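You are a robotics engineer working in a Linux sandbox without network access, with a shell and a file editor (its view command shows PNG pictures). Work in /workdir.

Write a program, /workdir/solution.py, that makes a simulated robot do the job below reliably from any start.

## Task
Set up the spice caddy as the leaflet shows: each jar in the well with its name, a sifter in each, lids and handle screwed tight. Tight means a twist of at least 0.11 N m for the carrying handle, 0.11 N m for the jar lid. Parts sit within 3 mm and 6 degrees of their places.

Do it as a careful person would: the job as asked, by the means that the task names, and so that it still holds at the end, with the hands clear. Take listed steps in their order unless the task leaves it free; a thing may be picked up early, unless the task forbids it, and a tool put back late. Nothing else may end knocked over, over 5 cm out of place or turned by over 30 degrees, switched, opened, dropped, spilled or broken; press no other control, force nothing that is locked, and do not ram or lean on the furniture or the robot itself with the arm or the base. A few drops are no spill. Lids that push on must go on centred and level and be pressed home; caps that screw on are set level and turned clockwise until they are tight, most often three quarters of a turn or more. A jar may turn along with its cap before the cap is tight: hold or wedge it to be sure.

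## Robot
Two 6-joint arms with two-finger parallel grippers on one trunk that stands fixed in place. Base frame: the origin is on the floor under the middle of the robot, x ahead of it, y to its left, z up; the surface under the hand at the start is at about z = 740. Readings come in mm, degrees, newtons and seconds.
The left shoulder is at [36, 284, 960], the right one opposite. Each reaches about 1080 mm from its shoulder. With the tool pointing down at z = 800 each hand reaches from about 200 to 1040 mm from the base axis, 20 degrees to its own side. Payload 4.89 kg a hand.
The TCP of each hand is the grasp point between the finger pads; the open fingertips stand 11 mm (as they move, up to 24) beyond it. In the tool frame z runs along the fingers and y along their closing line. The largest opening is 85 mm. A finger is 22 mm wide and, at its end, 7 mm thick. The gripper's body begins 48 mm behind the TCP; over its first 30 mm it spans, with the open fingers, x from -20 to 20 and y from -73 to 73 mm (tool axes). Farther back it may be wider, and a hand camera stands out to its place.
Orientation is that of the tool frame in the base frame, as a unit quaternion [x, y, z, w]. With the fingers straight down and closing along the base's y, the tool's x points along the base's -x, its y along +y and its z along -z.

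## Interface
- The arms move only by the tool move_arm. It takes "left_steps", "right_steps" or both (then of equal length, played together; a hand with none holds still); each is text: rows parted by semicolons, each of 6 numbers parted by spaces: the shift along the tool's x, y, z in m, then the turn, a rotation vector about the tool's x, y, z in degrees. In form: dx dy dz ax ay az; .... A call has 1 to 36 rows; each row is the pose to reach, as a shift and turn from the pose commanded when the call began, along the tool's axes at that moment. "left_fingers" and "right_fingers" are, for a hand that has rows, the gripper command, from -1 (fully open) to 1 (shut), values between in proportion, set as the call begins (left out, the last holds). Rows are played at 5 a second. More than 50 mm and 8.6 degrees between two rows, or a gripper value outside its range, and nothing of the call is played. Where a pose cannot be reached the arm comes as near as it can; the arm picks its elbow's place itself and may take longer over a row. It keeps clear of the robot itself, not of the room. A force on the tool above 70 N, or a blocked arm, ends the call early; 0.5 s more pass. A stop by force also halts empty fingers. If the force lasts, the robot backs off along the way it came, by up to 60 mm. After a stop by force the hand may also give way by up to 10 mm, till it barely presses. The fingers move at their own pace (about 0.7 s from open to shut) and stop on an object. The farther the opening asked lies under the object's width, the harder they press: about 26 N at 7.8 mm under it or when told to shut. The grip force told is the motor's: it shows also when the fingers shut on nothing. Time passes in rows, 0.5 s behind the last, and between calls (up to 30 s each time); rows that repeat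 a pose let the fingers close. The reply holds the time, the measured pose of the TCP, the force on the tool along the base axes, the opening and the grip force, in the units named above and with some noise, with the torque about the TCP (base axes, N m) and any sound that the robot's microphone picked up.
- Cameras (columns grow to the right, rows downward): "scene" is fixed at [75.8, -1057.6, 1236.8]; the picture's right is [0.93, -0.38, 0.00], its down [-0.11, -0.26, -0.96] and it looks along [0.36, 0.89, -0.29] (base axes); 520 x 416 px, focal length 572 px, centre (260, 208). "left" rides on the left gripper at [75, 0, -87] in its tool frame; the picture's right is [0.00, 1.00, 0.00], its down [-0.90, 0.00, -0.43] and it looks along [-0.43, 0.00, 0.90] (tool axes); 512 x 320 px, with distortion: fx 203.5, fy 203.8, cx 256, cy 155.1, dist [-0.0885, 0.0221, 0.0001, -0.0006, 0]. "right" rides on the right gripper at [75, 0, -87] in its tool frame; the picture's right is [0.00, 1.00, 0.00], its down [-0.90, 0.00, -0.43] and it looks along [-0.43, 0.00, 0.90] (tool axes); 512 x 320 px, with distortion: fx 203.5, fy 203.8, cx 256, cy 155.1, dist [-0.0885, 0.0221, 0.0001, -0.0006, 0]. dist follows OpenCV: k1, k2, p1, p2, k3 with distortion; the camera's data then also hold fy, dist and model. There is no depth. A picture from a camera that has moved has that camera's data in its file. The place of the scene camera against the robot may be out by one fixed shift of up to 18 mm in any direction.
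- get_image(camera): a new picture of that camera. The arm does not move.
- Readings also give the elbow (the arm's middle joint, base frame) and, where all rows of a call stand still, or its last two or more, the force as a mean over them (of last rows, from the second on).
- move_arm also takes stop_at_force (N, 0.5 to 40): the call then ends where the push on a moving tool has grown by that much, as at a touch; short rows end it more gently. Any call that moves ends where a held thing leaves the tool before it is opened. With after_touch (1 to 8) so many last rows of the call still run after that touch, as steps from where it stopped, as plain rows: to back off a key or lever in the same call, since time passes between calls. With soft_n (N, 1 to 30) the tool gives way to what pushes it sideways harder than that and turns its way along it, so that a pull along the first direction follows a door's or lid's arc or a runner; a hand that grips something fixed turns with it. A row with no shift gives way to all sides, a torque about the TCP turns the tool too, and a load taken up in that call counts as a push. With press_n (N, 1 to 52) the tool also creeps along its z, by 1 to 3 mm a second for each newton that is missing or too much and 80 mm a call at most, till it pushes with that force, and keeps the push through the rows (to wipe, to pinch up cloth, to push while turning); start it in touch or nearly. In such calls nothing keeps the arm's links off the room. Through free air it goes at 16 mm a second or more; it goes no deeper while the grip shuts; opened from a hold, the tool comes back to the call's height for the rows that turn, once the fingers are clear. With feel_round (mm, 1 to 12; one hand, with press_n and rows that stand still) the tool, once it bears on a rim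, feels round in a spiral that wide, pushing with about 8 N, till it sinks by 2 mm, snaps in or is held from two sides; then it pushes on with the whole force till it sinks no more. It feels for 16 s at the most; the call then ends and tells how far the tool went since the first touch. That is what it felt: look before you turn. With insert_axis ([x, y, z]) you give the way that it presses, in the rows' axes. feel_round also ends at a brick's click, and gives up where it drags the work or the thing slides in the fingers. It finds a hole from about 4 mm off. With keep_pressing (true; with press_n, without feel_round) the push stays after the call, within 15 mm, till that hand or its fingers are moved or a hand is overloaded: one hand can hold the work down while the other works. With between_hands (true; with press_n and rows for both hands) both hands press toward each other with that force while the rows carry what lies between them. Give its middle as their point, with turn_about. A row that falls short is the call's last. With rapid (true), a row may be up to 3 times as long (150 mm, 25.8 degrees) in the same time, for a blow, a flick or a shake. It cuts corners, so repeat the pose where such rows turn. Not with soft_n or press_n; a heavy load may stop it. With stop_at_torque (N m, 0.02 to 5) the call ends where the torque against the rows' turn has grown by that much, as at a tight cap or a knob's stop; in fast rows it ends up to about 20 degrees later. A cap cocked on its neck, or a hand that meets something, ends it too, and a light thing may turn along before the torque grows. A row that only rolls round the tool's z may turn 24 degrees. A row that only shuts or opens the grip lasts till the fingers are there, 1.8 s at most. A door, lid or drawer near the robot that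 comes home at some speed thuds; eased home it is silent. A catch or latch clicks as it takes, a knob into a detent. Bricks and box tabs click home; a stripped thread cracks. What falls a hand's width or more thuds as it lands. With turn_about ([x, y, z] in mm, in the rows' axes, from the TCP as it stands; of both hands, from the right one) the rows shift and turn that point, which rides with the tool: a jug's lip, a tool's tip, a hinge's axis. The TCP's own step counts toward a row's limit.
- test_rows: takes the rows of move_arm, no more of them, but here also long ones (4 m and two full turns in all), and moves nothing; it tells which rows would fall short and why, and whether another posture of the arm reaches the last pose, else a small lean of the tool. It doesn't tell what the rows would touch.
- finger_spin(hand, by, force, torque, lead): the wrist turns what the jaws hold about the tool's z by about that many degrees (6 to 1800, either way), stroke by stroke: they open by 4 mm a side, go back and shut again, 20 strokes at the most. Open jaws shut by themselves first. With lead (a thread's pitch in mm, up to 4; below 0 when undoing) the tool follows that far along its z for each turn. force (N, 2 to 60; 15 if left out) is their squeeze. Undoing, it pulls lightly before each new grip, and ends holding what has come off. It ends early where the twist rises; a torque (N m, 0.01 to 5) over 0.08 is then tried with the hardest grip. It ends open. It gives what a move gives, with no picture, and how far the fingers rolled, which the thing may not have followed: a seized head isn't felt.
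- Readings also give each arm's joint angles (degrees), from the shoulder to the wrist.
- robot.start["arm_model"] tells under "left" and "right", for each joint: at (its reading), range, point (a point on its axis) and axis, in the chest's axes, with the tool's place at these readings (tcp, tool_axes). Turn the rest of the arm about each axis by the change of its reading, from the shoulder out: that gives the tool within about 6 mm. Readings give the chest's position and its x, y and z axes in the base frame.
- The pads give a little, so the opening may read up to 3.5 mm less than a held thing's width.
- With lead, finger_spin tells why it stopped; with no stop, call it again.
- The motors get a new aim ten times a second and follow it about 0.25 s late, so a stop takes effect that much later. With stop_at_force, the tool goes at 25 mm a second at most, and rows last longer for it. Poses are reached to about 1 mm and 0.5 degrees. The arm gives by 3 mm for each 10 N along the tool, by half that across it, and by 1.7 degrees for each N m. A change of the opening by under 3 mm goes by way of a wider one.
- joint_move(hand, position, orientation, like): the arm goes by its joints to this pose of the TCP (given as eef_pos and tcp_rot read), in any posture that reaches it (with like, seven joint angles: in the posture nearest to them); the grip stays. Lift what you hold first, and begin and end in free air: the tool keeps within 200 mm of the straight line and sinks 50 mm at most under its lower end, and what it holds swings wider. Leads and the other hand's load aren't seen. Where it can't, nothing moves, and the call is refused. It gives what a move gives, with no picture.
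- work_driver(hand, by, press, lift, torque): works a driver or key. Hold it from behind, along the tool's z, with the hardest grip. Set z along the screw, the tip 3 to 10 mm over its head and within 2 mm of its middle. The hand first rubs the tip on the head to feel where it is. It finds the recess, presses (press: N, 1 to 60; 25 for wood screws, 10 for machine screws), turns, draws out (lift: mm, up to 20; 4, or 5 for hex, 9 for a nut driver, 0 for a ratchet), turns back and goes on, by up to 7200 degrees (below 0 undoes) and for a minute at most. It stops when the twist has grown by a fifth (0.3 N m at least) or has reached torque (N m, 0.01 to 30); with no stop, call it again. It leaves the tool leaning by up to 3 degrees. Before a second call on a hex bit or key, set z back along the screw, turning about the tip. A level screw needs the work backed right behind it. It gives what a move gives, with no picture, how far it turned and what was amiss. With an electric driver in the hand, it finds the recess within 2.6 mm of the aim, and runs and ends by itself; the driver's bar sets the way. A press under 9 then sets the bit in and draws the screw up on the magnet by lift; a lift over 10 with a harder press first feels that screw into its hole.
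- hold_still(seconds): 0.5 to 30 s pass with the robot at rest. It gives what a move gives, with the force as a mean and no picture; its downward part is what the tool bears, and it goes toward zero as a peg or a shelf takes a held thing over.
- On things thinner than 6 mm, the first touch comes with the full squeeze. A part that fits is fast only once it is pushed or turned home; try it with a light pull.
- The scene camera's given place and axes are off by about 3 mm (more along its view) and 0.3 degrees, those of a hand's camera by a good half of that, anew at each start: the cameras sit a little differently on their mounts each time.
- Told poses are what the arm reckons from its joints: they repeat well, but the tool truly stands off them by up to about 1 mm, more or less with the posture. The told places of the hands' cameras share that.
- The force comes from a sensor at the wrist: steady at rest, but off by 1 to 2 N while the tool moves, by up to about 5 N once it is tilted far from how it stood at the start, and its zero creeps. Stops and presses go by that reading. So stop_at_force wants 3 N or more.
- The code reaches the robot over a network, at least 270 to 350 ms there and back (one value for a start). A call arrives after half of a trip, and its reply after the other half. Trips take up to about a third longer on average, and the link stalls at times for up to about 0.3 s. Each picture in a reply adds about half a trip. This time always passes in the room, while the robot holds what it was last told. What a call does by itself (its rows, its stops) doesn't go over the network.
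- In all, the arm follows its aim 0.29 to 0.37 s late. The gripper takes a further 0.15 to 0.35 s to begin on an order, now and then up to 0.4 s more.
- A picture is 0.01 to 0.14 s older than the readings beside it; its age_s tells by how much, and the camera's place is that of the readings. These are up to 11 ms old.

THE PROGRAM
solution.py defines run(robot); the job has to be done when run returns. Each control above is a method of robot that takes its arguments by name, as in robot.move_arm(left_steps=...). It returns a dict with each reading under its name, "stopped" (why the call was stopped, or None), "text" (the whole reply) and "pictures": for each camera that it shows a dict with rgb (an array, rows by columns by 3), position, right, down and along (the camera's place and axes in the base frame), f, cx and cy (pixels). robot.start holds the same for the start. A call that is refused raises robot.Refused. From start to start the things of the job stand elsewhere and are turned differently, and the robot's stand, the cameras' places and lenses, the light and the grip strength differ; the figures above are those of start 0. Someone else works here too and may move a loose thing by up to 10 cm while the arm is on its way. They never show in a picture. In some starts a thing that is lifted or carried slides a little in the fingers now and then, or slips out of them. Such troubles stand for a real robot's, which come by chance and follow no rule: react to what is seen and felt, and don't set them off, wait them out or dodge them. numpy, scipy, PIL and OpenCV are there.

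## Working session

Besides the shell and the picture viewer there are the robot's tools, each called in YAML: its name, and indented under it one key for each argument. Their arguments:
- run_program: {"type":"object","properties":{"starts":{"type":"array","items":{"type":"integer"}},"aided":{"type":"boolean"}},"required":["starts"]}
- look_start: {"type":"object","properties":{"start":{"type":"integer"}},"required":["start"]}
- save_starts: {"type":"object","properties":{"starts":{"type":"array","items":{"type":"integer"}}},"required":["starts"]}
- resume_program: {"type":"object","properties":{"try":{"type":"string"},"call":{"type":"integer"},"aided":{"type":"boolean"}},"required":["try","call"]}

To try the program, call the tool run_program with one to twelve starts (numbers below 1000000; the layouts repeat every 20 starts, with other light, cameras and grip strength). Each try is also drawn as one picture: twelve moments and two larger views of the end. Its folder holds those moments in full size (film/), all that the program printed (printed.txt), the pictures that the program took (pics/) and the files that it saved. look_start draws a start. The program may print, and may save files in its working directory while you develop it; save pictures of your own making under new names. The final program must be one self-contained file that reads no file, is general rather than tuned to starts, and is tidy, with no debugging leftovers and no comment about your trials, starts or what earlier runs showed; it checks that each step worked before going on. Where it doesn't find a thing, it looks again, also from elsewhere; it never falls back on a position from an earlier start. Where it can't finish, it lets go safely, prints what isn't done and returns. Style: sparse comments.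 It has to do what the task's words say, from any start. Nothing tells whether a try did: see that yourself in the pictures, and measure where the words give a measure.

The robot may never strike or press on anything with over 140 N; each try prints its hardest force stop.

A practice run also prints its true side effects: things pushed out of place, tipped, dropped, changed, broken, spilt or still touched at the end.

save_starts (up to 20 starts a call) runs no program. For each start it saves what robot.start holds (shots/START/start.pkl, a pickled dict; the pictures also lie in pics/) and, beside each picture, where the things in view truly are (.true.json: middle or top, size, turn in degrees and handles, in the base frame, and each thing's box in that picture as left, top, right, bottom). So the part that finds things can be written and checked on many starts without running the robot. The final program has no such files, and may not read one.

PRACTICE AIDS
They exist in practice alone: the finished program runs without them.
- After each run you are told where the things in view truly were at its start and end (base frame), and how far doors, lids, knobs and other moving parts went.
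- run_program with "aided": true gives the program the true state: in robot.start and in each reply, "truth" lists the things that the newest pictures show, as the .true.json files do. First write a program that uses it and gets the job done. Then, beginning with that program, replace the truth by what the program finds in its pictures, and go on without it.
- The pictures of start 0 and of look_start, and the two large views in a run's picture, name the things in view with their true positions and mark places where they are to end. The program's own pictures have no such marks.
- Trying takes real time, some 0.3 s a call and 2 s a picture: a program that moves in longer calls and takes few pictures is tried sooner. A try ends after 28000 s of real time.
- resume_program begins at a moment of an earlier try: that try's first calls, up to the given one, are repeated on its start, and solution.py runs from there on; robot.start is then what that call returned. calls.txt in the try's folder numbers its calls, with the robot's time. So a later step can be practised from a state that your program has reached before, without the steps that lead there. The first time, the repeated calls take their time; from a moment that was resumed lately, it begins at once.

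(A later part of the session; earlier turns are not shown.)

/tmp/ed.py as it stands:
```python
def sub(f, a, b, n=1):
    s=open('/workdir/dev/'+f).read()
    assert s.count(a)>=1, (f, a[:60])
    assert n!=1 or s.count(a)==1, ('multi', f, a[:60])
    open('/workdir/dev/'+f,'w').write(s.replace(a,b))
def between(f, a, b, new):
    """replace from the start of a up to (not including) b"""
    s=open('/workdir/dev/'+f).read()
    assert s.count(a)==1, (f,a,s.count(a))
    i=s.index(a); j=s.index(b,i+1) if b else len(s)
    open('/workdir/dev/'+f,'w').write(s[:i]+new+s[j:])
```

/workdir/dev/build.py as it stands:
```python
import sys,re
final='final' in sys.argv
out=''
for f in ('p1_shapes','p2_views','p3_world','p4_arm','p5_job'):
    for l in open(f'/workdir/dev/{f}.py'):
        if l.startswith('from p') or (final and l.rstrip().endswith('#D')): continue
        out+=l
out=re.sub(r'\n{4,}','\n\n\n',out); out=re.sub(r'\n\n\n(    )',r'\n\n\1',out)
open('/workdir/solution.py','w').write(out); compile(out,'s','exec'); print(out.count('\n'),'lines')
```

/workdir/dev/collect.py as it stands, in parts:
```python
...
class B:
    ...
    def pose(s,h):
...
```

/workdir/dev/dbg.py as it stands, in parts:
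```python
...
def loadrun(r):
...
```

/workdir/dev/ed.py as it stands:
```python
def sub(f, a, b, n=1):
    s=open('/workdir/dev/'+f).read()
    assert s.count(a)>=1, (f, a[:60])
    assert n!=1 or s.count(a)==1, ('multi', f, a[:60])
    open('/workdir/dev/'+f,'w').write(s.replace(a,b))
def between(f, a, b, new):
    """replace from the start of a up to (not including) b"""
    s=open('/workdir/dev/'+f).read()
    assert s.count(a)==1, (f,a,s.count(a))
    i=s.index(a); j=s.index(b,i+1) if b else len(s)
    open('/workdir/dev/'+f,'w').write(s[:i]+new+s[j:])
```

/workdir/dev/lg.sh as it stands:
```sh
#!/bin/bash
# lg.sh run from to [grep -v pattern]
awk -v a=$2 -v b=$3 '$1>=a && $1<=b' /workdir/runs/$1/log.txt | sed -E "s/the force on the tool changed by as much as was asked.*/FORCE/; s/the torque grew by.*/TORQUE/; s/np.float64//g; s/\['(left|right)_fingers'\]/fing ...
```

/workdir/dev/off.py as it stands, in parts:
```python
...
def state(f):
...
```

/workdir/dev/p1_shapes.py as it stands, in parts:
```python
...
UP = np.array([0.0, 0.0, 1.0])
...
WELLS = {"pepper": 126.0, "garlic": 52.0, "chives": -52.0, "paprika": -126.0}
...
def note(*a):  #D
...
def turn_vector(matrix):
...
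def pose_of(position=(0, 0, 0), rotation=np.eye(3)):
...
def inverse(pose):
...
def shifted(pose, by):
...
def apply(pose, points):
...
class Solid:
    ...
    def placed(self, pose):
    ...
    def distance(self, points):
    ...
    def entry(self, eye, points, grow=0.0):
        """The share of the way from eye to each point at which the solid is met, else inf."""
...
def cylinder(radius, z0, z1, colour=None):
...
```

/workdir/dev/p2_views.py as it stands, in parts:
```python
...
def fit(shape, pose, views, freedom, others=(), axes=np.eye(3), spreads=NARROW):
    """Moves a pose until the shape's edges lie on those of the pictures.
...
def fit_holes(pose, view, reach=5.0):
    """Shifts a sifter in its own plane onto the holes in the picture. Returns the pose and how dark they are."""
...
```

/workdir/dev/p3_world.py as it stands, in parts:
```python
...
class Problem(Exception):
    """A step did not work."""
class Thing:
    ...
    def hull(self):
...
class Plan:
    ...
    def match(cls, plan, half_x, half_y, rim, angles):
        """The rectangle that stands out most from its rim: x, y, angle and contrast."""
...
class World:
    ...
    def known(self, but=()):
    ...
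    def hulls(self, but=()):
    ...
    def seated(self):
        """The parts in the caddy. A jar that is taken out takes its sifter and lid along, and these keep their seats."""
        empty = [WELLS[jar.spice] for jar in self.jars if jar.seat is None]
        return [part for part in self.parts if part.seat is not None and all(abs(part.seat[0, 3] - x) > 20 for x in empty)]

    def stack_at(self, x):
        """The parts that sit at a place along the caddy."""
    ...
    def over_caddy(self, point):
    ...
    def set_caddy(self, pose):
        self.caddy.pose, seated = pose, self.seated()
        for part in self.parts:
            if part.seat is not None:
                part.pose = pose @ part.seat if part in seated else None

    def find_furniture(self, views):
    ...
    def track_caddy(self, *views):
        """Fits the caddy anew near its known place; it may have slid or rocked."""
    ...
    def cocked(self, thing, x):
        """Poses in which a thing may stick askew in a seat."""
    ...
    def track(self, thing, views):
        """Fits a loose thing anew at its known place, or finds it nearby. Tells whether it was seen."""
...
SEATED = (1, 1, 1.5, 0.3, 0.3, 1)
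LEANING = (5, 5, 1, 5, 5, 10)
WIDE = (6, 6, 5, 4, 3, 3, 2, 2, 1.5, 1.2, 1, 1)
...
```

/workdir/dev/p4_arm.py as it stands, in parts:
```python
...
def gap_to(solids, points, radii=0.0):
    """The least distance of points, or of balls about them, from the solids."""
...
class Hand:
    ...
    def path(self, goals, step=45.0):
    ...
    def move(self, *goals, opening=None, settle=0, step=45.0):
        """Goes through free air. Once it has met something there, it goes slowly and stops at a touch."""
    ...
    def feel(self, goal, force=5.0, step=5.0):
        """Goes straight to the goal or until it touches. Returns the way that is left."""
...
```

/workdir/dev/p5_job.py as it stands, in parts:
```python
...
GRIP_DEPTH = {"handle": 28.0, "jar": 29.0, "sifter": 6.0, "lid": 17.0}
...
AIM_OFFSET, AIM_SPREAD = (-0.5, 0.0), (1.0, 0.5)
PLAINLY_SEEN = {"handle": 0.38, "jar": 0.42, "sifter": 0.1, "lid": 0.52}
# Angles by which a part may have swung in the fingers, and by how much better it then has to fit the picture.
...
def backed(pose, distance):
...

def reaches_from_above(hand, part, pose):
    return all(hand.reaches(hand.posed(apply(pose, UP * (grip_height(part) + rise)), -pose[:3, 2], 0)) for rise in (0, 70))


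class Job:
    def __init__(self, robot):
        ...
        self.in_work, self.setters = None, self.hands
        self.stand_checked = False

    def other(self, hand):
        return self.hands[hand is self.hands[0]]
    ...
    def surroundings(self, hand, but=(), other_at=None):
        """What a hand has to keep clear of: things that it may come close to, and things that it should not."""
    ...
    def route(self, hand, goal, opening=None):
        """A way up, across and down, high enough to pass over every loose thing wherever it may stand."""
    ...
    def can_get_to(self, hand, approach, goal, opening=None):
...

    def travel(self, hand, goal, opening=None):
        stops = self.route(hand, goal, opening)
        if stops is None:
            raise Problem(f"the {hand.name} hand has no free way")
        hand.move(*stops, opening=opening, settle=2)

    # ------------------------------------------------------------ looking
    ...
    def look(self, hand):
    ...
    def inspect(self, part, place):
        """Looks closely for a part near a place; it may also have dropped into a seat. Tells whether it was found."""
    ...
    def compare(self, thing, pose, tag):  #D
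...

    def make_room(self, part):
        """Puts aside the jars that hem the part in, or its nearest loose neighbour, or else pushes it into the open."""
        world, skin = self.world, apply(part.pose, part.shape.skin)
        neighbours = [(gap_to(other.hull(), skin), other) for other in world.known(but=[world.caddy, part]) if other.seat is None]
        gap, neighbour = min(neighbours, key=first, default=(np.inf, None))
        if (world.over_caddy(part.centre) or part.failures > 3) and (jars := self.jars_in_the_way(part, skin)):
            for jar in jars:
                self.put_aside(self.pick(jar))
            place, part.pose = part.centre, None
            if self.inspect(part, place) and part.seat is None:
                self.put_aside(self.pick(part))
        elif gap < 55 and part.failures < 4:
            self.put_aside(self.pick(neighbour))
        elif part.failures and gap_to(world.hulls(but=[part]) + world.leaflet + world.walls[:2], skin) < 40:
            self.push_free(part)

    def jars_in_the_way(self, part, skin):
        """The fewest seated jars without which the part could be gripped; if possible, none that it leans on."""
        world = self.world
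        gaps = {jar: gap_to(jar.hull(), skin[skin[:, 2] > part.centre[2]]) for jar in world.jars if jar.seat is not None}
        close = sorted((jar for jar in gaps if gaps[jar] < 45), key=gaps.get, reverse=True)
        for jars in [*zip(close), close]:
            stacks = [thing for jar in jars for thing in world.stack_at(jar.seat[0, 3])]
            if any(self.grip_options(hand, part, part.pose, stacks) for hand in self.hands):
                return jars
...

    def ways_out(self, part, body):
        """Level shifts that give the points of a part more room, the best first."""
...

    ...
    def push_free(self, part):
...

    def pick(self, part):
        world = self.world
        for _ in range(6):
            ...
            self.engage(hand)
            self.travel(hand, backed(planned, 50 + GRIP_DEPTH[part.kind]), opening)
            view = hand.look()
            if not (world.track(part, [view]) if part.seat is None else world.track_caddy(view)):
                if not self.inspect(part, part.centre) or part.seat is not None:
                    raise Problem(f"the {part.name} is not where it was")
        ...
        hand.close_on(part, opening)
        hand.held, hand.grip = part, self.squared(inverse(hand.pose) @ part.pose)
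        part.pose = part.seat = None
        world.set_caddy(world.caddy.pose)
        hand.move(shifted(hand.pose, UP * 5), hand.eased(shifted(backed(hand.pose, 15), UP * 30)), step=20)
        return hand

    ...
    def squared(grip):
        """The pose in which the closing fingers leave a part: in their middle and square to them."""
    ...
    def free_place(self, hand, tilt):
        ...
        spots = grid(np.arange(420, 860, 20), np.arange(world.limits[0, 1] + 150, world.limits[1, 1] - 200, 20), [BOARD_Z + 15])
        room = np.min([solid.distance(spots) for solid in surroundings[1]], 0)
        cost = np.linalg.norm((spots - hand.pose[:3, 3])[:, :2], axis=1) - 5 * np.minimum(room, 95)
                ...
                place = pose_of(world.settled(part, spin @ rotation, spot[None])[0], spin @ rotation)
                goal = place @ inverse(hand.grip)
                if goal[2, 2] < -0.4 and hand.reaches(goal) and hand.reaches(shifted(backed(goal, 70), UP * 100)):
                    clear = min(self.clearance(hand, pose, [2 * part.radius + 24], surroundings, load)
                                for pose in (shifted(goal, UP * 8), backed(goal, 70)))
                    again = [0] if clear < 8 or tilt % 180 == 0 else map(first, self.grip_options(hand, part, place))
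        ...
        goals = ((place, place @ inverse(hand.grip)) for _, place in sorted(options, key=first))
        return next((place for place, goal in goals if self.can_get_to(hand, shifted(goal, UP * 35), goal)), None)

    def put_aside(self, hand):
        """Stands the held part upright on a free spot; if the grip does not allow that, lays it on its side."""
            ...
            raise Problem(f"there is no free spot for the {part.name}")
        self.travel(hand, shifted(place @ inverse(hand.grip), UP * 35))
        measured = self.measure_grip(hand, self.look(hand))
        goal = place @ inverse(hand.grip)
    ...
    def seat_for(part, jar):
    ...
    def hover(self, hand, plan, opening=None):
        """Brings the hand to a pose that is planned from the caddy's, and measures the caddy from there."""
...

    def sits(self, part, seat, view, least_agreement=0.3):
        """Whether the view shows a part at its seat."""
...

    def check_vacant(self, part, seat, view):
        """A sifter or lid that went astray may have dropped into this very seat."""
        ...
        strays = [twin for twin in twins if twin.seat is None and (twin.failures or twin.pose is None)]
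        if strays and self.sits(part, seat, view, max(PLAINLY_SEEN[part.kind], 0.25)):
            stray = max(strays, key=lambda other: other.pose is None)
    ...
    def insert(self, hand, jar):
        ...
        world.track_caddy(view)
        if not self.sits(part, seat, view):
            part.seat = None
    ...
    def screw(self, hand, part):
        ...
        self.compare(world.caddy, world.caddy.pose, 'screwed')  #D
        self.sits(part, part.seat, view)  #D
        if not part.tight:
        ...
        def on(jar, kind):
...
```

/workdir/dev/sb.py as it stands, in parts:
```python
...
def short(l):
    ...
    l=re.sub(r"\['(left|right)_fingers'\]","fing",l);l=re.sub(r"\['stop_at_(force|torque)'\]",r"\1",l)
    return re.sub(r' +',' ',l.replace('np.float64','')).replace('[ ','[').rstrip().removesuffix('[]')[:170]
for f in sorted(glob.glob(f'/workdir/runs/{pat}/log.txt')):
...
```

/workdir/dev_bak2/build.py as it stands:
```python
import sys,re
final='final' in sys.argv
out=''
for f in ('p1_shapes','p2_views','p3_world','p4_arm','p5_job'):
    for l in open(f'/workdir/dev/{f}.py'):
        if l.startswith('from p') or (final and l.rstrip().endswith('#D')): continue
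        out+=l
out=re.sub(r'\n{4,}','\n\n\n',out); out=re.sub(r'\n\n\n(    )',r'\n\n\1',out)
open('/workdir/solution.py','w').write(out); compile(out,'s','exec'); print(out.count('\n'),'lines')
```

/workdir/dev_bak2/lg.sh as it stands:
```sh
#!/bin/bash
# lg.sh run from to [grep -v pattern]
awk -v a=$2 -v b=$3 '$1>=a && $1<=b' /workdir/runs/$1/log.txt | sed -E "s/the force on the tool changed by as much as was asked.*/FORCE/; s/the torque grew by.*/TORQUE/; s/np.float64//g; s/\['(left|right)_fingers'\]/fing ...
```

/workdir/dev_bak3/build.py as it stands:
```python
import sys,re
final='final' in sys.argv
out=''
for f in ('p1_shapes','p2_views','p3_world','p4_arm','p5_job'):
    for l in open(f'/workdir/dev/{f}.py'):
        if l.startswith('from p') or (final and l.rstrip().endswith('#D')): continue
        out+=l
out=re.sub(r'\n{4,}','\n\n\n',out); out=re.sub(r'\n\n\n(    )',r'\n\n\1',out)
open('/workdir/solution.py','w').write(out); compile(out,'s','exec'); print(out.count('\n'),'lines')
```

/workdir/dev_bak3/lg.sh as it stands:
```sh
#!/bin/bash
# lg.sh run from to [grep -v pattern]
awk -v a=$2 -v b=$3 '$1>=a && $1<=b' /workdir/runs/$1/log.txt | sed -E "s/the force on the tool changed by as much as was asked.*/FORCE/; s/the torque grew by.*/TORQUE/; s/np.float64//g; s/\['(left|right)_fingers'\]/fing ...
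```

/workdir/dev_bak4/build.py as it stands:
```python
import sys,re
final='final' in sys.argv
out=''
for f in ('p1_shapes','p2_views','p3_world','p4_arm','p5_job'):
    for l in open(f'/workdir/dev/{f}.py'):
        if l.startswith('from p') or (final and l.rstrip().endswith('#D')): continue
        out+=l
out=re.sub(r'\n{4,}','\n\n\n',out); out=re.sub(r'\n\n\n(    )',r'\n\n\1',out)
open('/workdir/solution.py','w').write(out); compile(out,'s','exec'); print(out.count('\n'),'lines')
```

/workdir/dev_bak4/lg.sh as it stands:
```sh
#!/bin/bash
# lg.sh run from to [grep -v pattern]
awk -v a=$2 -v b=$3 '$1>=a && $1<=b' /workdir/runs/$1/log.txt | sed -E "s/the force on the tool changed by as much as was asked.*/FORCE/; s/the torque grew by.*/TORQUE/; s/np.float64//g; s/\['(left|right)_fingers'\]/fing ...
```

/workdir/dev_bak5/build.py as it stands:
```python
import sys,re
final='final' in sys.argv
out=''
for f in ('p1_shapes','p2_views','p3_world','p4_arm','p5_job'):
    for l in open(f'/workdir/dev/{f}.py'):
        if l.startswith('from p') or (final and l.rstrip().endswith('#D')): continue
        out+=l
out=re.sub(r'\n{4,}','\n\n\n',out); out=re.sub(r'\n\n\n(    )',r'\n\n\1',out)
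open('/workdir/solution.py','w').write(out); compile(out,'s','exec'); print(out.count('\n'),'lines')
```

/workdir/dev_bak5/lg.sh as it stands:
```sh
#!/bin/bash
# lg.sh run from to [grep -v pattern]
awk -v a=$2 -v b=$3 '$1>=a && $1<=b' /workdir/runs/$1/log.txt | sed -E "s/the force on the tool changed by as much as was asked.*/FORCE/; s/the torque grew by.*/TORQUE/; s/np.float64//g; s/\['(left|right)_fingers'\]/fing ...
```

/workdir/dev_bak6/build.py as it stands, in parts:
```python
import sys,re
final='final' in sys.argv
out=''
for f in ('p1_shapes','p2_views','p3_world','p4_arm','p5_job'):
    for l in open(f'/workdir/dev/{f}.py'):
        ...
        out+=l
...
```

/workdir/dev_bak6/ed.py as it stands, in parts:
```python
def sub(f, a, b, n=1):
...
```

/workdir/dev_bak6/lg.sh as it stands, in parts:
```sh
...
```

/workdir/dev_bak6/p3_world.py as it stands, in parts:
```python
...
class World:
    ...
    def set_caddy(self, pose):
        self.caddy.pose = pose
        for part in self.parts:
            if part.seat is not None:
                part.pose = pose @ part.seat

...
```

```bash
cd /workdir/dev; python3 - <<'EOF'
from ed import *
s=open('p5_job.py').read()
a=s.index('    def make_room(self, part):');b=s.index('    def ways_out(')
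s=s[:a]+'''    def make_room(self, part):
        """Puts aside a jar that hems the part in, or its nearest loose neighbour, or else pushes it into the open."""
        world, skin = self.world, apply(part.pose, part.shape.skin)
        neighbours = [(gap_to(other.hull(), skin), other) for other in world.known(but=[world.caddy, part]) if other.seat is None]
        gap, neighbour = min(neighbours, key=first, default=(np.inf, None))
        if (world.over_caddy(part.centre) or part.failures > 3) and (stack := self.stack_beside(skin)):
            for thing in reversed(stack):
                self.put_aside(self.pick(thing))
            place, part.pose = part.centre, None
            if self.inspect(part, place) and part.seat is None:
                self.put_aside(self.pick(part))
        elif gap < 55 and part.failures < 4:
            self.put_aside(self.pick(neighbour))
        elif part.failures and gap_to(world.hulls(but=[part]) + world.leaflet + world.walls[:2], skin) < 40:
            self.push_free(part)

    def stack_beside(self, skin):
        """An unclosed jar next to a part's skin, with what sits on it; of two, the one that the part does not lean on."""
        stacks = [self.world.stack_at(x) for x in WELLS.values()]
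        upper = skin[skin[:, 2] > skin[:, 2].mean()]
        gaps = [(gap_to(stack[0].hull(), upper), stack) for stack in stacks if stack and not stack[-1].turned]
        return max((entry for entry in gaps if entry[0] < 45), key=first, default=(0, []))[1]

'''+s[b:]
open('p5_job.py','w').write(s)
sub('p5_job.py','''        hand.held, hand.grip = part, self.squared(inverse(hand.pose) @ part.pose)
        part.pose = part.seat = None
        world.set_caddy(world.caddy.pose)
        hand.move(shifted(hand.pose, UP * 5),''','''        hand.held, hand.grip = part, self.squared(inverse(hand.pose) @ part.pose)
        part.pose = part.seat = None
        hand.move(shifted(hand.pose, UP * 5),''')
sub('p3_world.py','''        """The parts in the caddy. A jar that is taken out takes its sifter and lid along, and these keep their seats."""
        empty = [WELLS[jar.spice] for jar in self.jars if jar.seat is None]
        return [part for part in self.parts if part.seat is not None and all(abs(part.seat[0, 3] - x) > 20 for x in empty)]
''','''        return [part for part in self.parts if part.seat is not None]
''')
sub('p3_world.py','''        self.caddy.pose, seated = pose, self.seated()
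        for part in self.parts:
            if part.seat is not None:
                part.pose = pose @ part.seat if part in seated else None
''','''        self.caddy.pose = pose
        for part in self.seated():
            part.pose = pose @ part.seat
''')
EOF
grep -n "def inspect" -A18 p5_job.py; grep -n "def look_again" -A12 p5_job.py; grep -n "fell_at" p*.py
```

```text
212:    def inspect(self, part, place):
213-        """Looks closely for a part near a place; it may also have dropped into a seat. Tells whether it was found."""
214-        world, hand = self.world, self.nearer_hand(place)
215-        self.engage(hand)
216-        views = self.look_about(hand, place)
217-        if np.linalg.norm((place - world.caddy.centre)[:2]) < 190 and (world.track_caddy(*views) or world.find_caddy(views)):
218-            for jar in world.jars:
219-                seat = self.seat_for(part, jar)
220-                kinds = [other.kind for other in world.stack_at(seat[0, 3]) if other is not part]
221-                vacant = part.kind not in kinds and ("jar" in kinds or not part.is_disc)
222-                if vacant and sum(self.sits(part, seat, view, PLAINLY_SEEN[part.kind]) for view in views) >= 2:
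223-                    part.pose, part.seat = world.caddy.pose @ seat, seat if part.spice in (None, jar.spice) else None
224-                    return True
225-        world.locate(part, views, place)
226-        if part.pose is not None: self.compare(part, part.pose, 'inspect')  #D
227-        return part.pose is not None
228-
229-    def dump(self, problem):  #D
230-        import pickle  #D
853:    def look_again(self):
854-        """Finds out what became of the part in work. After several failures it is left to a new survey."""
855-        part, self.in_work = self.in_work, None
856-        if part and not part.turned:
857-            place, part.fell_at = part.fell_at if part.pose is None else part.centre, None
858-            part.seat, part.failures = None, part.failures + 1
859-            if place is None or part.failures % 3 == 0:
860-                part.pose = None
861-            else:
862-                self.inspect(part, place)
863-
864-    def open_steps(self):
865-        """What is still to do, in the leaflet's order: words, method and its arguments."""
p3_world.py:19:        self.failures, self.fell_at = 0, None
p4_arm.py:149:            part.fell_at = self.pose[:3, 3]
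p5_job.py:857:            place, part.fell_at = part.fell_at if part.pose is None else part.centre, None
```

```bash
cd /workdir/dev; ./lg.sh 030_start17 1000 1019 "TRUE| pic |fing" 150; python3 - <<'EOF'
import glob,re
import numpy as np
R={}
for f in glob.glob('/workdir/runs/0[23][0-9]_*/log.txt'):
    if int(f.split('/')[-2][:3])<25: continue
    L=open(f).read().split('\n')
    for a,b in zip(L,L[1:]):
        m=re.match(r'\s*(\d+) seated (\w+ jar|lid|handle|sifter) \[(.*?)\] \[.*\] (\S+)',a)
        n=re.match(r'.*TRUE seated .* err \[(.*?)\]',b)
        if m and n and np.linalg.norm([float(x) for x in m[3].split()])<4:
            e=np.linalg.norm([float(x) for x in n[1].split()])
            R.setdefault((m[2],e<6),[]).append((float(m[4]),f.split('/')[-2],m[1],round(e)))
for k in sorted(R):
    v=sorted(R[k]);print(k,len(v),[x[0] for x in v[:8]] if k[1] else v[-5:])
EOF
```

```text
 1000 right force [719.4 84.4 845.4] F [-0.7 0.5 0.3] Tz -0.030 w 44.0 31.9 ["9 : FORCE
 1000 put_aside garlic jar [720.0 84.0 802.0] [-0.0 0.0 1.0] left 4.9
 1018 track_caddy [1.5 0.1 -0.9] [0.2 -0.2 -0.1] 0.67 1150
 1018 seated garlic jar [-0.0 -0.4 -0.1] [0.0 0.0 -0.0] 0.24
 1018 seated garlic jar [0.0 0.2 -0.1] [0.0 -0.0 -0.0] 0.02
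 1018 seated garlic jar [-0.0 0.0 0.0] [0.0 0.0 0.0] 0.00
 1018 seated garlic jar [0.7 0.2 0.3] [0.0 0.0 0.0] 0.25
 1018 seated garlic jar [0.0 0.2 -0.1] [0.0 -0.0 0.0] 0.43
 1018 seated garlic jar [-0.0 0.2 -0.1] [0.0 -0.0 -0.0] 0.46
 1018 STEP put the pepper jar in its well
('chives jar', np.False_) 587 [(0.34, '027_start17', '944', 22), (0.34, '027_start17', '966', 178), (0.36, '027_start17', '1196', 22), (0.36, '027_start4', '789', 25), (0.36, '027_start4', '965', 24)]
('chives jar', np.True_) 57 [0.34, 0.38, 0.38, 0.39, 0.4, 0.43, 0.43, 0.43]
('garlic jar', np.False_) 555 [(0.46, '030_start17', '1018', 147), (0.47, '025_start5', '440', 148), (0.47, '025_start5', '440', 222), (0.53, '027_start17', '525', 104), (0.71, '025_start5', '440', 160)]
('garlic jar', np.True_) 75 [0.29, 0.31, 0.33, 0.34, 0.37, 0.37, 0.38, 0.41]
('handle', np.False_) 792 [(0.24, '027_start15', '78', 116), (0.31, '027_start9', '119', 123), (0.31, '027_start9', '119', 123), (0.31, '027_start9', '119', 123), (0.31, '027_start9', '119', 123)]
('handle', np.True_) 144 [0.0, 0.0, 0.0, 0.0, 0.0, 0.0, 0.0, 0.0]
('lid', np.False_) 164 [(0.47, '026_start19', '854', 95), (0.47, '029_start12', '1670', 73), (0.48, '026_start1', '827', 75), (0.52, '026_start1', '827', 75), (0.56, '026_start10', '620', 8)]
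('lid', np.True_) 100 [0.0, 0.0, 0.0, 0.38, 0.56, 0.62, 0.63, 0.64]
('paprika jar', np.False_) 8 [(0.17, '027_start15', '651', 109), (0.23, '027_start15', '651', 110), (0.28, '027_start2', '486', 27), (0.39, '027_start15', '651', 111), (0.5, '027_start2', '486', 27)]
('paprika jar', np.True_) 45 [0.53, 0.55, 0.55, 0.59, 0.59, 0.59, 0.59, 0.6]
('pepper jar', np.False_) 24 [(0.23, '030_start16', '1096', 236), (0.25, '029_start9', '538', 251), (0.27, '027_start2', '363', 24), (0.3, '027_start2', '363', 254), (0.31, '027_start2', '363', 25)]
('pepper jar', np.True_) 57 [0.36, 0.41, 0.42, 0.42, 0.43, 0.43, 0.5, 0.53]
('sifter', np.False_) 241 [(0.21, '030_start16', '1006', 70), (0.21, '030_start16', '1354', 71), (0.24, '030_start16', '1006', 71), (0.25, '026_start3', '502', 67), (0.32, '029_start7', '559', 102)]
('sifter', np.True_) 243 [0.03, 0.04, 0.05, 0.05, 0.05, 0.06, 0.06, 0.07]
```

```bash
cd /workdir/dev; cat > /tmp/t.py <<'EOF'
import sys; sys.path.insert(0,"/workdir/dev")
from off import *
import re,glob
for run,t in (('030_start17',1018),('025_start5',440),('027_start17',525),('029_start13',408)):
    L=open(f'/workdir/runs/{run}/log.txt').read().split('\n')
    n=[int(q[2]) for x in L if (q:=re.match(r'\s*(\d+) pic (\d+)',x)) and int(q[1])<=t][-3:]
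    f=max((f for f in glob.glob(f'/workdir/runs/{run}/state*.pkl') if int(re.findall(r'state(\d+)',f)[0])<=t),key=lambda f:int(re.findall(r'state(\d+)',f)[0]))
    j=state(f);w=j.world;V=loadrun(run);vs=[V[k] for k in n];g=[p for p in w.jars if p.spice=='garlic'][0];g.seat=None;w.track_caddy(*vs)
    for jar in w.jars:
        seat=j.seat_for(g,jar);others=w.hulls(but=[g,*w.stack_at(seat[0,3])])
        if jar.seat is None:
            print(run,jar.spice,[(round(a,2),c) for _,a,c in [fit(g.shape,w.caddy.pose@seat,x,SEATED,others,w.caddy.pose[:3,:3]) for x in [[v] for v in vs]+[vs]]])
EOF
python3 /tmp/t.py | sed 's/np.float64//g'
```

```text
030_start17 pepper [((0.24), 271), ((0.02), 22), (0.0, 0), ((0.23), 287)]
030_start17 garlic [((0.25), 226), ((0.43), 12), ((0.46), 10), ((0.26), 247)]
025_start5 pepper [((0.12), 226), ((0.05), 44), ((0.04), 42), ((0.12), 311)]
025_start5 garlic [((0.33), 42), ((0.05), 55), ((0.47), 27), ((0.24), 136)]
025_start5 chives [((0.22), 271), ((0.03), 49), ((0.71), 25), ((0.19), 316)]
025_start5 paprika [((0.26), 224), ((0.1), 33), ((0.47), 28), ((0.23), 265)]
027_start17 pepper [((0.2), 285), ((0.14), 261), ((0.31), 222), ((0.17), 774)]
027_start17 garlic [((0.19), 272), ((0.14), 225), ((0.17), 272), ((0.15), 788)]
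027_start17 chives [((0.15), 196), ((0.25), 271), ((0.53), 47), ((0.24), 519)]
027_start17 paprika [((0.12), 281), ((0.15), 259), ((0.15), 212), ((0.13), 752)]
029_start13 pepper [((0.12), 270), ((0.21), 285), ((0.07), 261), ((0.13), 822)]
029_start13 garlic [((0.47), 272), ((0.42), 277), ((0.43), 211), ((0.44), 748)]
```

```bash
cd /workdir/dev; python3 - <<'EOF'
from ed import *
sub('p5_job.py','''            for jar in world.jars:
                seat = self.seat_for(part, jar)
                kinds''','''            for jar in world.jars if part.pose is None or world.over_caddy(part.centre) else ():
                seat = self.seat_for(part, jar)
                kinds''')
sub('p5_job.py','''                if vacant and sum(self.sits(part, seat, view, PLAINLY_SEEN[part.kind]) for view in views) >= 2:''','''                if vacant and self.sits(part, seat, views, PLAINLY_SEEN[part.kind]):''')
s=open('p5_job.py').read()
a=s.index('    def sits(self');b=s.index('    def check_vacant(')
s=s[:a]+'''    def sits(self, part, seat, views, least_agreement=0.3):
        """Whether the views show a part at its seat."""
        world = self.world
        expected, others = world.caddy.pose @ seat, world.hulls(but=[part, *world.stack_at(seat[0, 3])])

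        def is_there(pose, agree):
            d = inverse(world.caddy.pose) @ pose  #D
            note('seated', part.name, d[:3, 3] - seat[:3, 3], turn_vector(d[:3, :3] @ seat[:3, :3].T), '%.2f' % agree)  #D
            self.compare(part, pose, 'seated')  #D
            return agree > least_agreement and np.linalg.norm((pose - expected)[:3, 3]) < (4 if agree > 0.3 else 2.5)

        if part.kind == "sifter":
            return np.mean([is_there(*fit_holes(expected, view)) for view in views]) > 0.5
        pose, agree, _ = fit(part.shape, expected, views, SEATED, others, world.caddy.pose[:3, :3])
        askew = world.cocked(part, seat[0, 3]) if part.kind == "lid" and agree < 0.58 else []
        return is_there(pose, agree) and all(fit(part.shape, start, views, LOOSE, others)[1] < agree for start in askew)

'''+s[b:]
s=s.replace("self.sits(part, seat, view, max(","self.sits(part, seat, [view], max(").replace("if not self.sits(part, seat, view):","if not self.sits(part, seat, [view]):").replace("self.sits(part, part.seat, view)  #D","part.seat is not None and self.sits(part, part.seat, [view])  #D")
open('p5_job.py','w').write(s)
sub('p3_world.py','''LEANING = (''','''LOOSE = (2, 2, 2, 5, 5, 5)
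LEANING = (''')
# wary descent when putting aside
sub('p5_job.py','''        self.travel(hand, shifted(place @ inverse(hand.grip), UP * 35))
        measured''','''        self.taken_spots.append(place[:3, 3])
        self.travel(hand, shifted(place @ inverse(hand.grip), UP * 35), wary=True)
        self.taken_spots.pop()
        measured''')
sub('p5_job.py','''    def travel(self, hand, goal, opening=None):
        stops = self.route(hand, goal, opening)
        if stops is None:
            raise Problem(f"the {hand.name} hand has no free way")
        hand.move(*stops, opening=opening, settle=2)
''','''    def travel(self, hand, goal, opening=None, wary=False):
        """Goes to a pose. Warily, it feels its way down, and tells whether nothing was in the way."""
        stops = self.route(hand, goal, opening)
        if stops is None:
            raise Problem(f"the {hand.name} hand has no free way")
        hand.move(*stops[:len(stops) - wary], opening=opening, settle=2)
        return not wary or not hand.feel(stops[-1], 10.0)
''')
sub('p5_job.py','''        self.taken_spots.append(place[:3, 3])
        self.travel(hand, shifted(place @ inverse(hand.grip), UP * 35), wary=True)
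        self.taken_spots.pop()
''','''        if not self.travel(hand, shifted(place @ inverse(hand.grip), UP * 35), wary=True):
            self.unseen.append(cylinder(50, -50, 100).placed(pose_of(place[:3, 3])))
            raise Problem(f"the spot for the {part.name} is not free")
''')
sub('p5_job.py','''        room = np.min([solid.distance(spots) for solid in surroundings[1]], 0)''','''        room = np.min([solid.distance(spots) for solid in surroundings[1] + self.unseen], 0)''')
sub('p5_job.py','''        self.stand_checked = False
''','''        self.stand_checked = False
        self.unseen = []
''')
EOF
grep -n "sits(" p*.py ev*.py
```

```text
p5_job.py:225:                if vacant and self.sits(part, seat, views, PLAINLY_SEEN[part.kind]):
p5_job.py:540:    def sits(self, part, seat, views, least_agreement=0.3):
p5_job.py:561:        if strays and self.sits(part, seat, [view], max(PLAINLY_SEEN[part.kind], 0.25)):
p5_job.py:653:        if not self.sits(part, seat, [view]):
p5_job.py:807:        part.seat is not None and self.sits(part, part.seat, [view])  #D
```

```bash
cd /workdir/dev; python3 - <<'EOF'
from ed import *
sub('p5_job.py','''    def travel(self, hand, goal, opening=None, wary=False):
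        """Goes to a pose. Warily, it feels its way down, and tells whether nothing was in the way."""
''','''    def travel(self, hand, goal, opening=None):
''')
sub('p5_job.py','''        hand.move(*stops[:len(stops) - wary], opening=opening, settle=2)
        return not wary or not hand.feel(stops[-1], 10.0)
''','''        hand.move(*stops, opening=opening, settle=2)
''')
sub('p5_job.py','''        if not self.travel(hand, shifted(place @ inverse(hand.grip), UP * 35), wary=True):
''','''        goal = place @ inverse(hand.grip)
        self.travel(hand, over_spot(part, goal))
        if hand.feel(shifted(goal, UP * 35), 10.0):
''')
sub('p5_job.py','''self.can_get_to(hand, shifted(goal, UP * 35), goal)), None)''','''self.can_get_to(hand, over_spot(part, goal), goal)), None)''')
sub('p5_job.py','''def reaches_from_above(''','''def over_spot(part, pose):
    """The pose from which a held part is felt down onto the table."""
    return shifted(pose, UP * (55 if part.is_disc else 110))


def reaches_from_above(''')
sub('p5_job.py','''"jar": 0.42, "sifter"''','''"jar": 0.39, "sifter"''')
EOF
sed -n 30,50p ev4.py; grep -n "def fit_in" -A6 p5_job.py; grep -n "def aim_at_sifter" -A12 p5_job.py
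```

```text
    seat=job.seat_for(part,part)
    if np.linalg.norm((w.caddy.pose@seat)[:3,3]-t['centre'])<5: return None
    w.locate(part,views,near)
    s=f"{c['i']} {c['f'][14:-4]} {c['name']} at {apply(inverse(w.caddy.pose),t['centre']).round()} tilt {t['tilt']} "
    if part.pose is None: return 'BAD '+s+'none'
    e=np.linalg.norm(part.centre-t['centre']);n=sum(len(job.grip_options(h,part,part.pose)) for h in job.hands)
    return ('BAD ' if e>8 or abs(part.tilt-t['tilt'])>10 else 'ok  ' if n else 'NOG ')+s+'err %.0f tilt %.0f grips %d (%.0fs)'%(e,part.tilt,n,time.time()-t0)
if not os.path.exists('/tmp/c4.pkl'): pickle.dump(cases(),open('/tmp/c4.pkl','wb'))
C=pickle.load(open('/tmp/c4.pkl','rb'))
for i,c in enumerate(C): c['i']=i
if __name__=='__main__':
    R=[r for r in mp.Pool().map(one,C,1) if r]
    print('\n'.join(r for r in R if r[:2]!='ok' or len(sys.argv)>1),len(R))
662:    def fit_in(self, choices, jar=None):
663-        """Takes one of the parts to its place. If need be, it is first stood up or brought within the other hand's reach."""
664-        for _ in range(7):
665-            loose = [part for part in choices if part.seat is None]
666-            if all(part.pose is None for part in loose):
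667-                return self.find_part(loose)
668-            seat = self.world.caddy.pose @ self.seat_for(loose[0], jar)
571:    def aim_at_sifter(self, seat, view):
572-        """Shifts a lid's seat to the sifter as it is seen, since a jar has play in its well."""
573-        world = self.world
574-        sifter = next(part for part in world.stack_at(seat[0, 3]) if part.kind == "sifter")
575-        pose, darkness = fit_holes(sifter.pose, view)
576-        note('aim', pose[:3, 3] - sifter.centre, '%.2f' % darkness)  #D
577-        self.compare(sifter, pose, 'aim')  #D
578-        if darkness < 0.17:
579-            sifter.seat = sifter.pose = None
580-            raise Problem("a jar has lost its sifter")
581-        return shifted(seat, (pose[:3, 3] - sifter.centre) @ world.caddy.pose[:3, :3])
582-
583-    def touch_down(self, hand, aim, seat):
```

```bash
cd /workdir/dev; python3 - <<'EOF'
from ed import *
sub('p5_job.py','''            for thing in reversed(stack):
                self.put_aside(self.pick(thing))
            place, part.pose = part.centre, None
            if self.inspect(part, place) and part.seat is None:
''','''            for thing in reversed(stack):
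                self.put_aside(self.pick(thing))
            part.pose = None
            if self.inspect(part, skin.mean(0)) and part.seat is None:
''')
sub('p5_job.py','''            self.travel(hand, backed(planned, 50 + GRIP_DEPTH[part.kind]), opening)
            view = hand.look()
            if not (world.track(part, [view]) if part.seat is None else world.track_caddy(view)):
''','''            view = self.look_from(hand, part, backed(planned, 50 + GRIP_DEPTH[part.kind]), opening)
            if part.seat is None and not world.track(part, [view]):
''')
sub('p5_job.py','''    def pick(self, part):
''','''    def look_from(self, hand, part, pose, opening):
        """A close view of a part. If that sits in the caddy, the pose follows the caddy."""
        if part.seat is not None:
            relative = inverse(part.pose) @ pose
            return self.hover(hand, lambda: part.pose @ relative, opening)
        self.travel(hand, pose, opening)
        return hand.look()

    def pick(self, part):
''')
EOF
python3 build.py final; python3 lint.py; rm -rf ../dev_bak7; cp -r ../dev ../dev_bak7
```

```text
2126 lines
attrs never read set()
long lines >120: 48 >130: 3 max 143
```

```bash
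cd /workdir/dev; python3 build.py
```

```text
2200 lines
```

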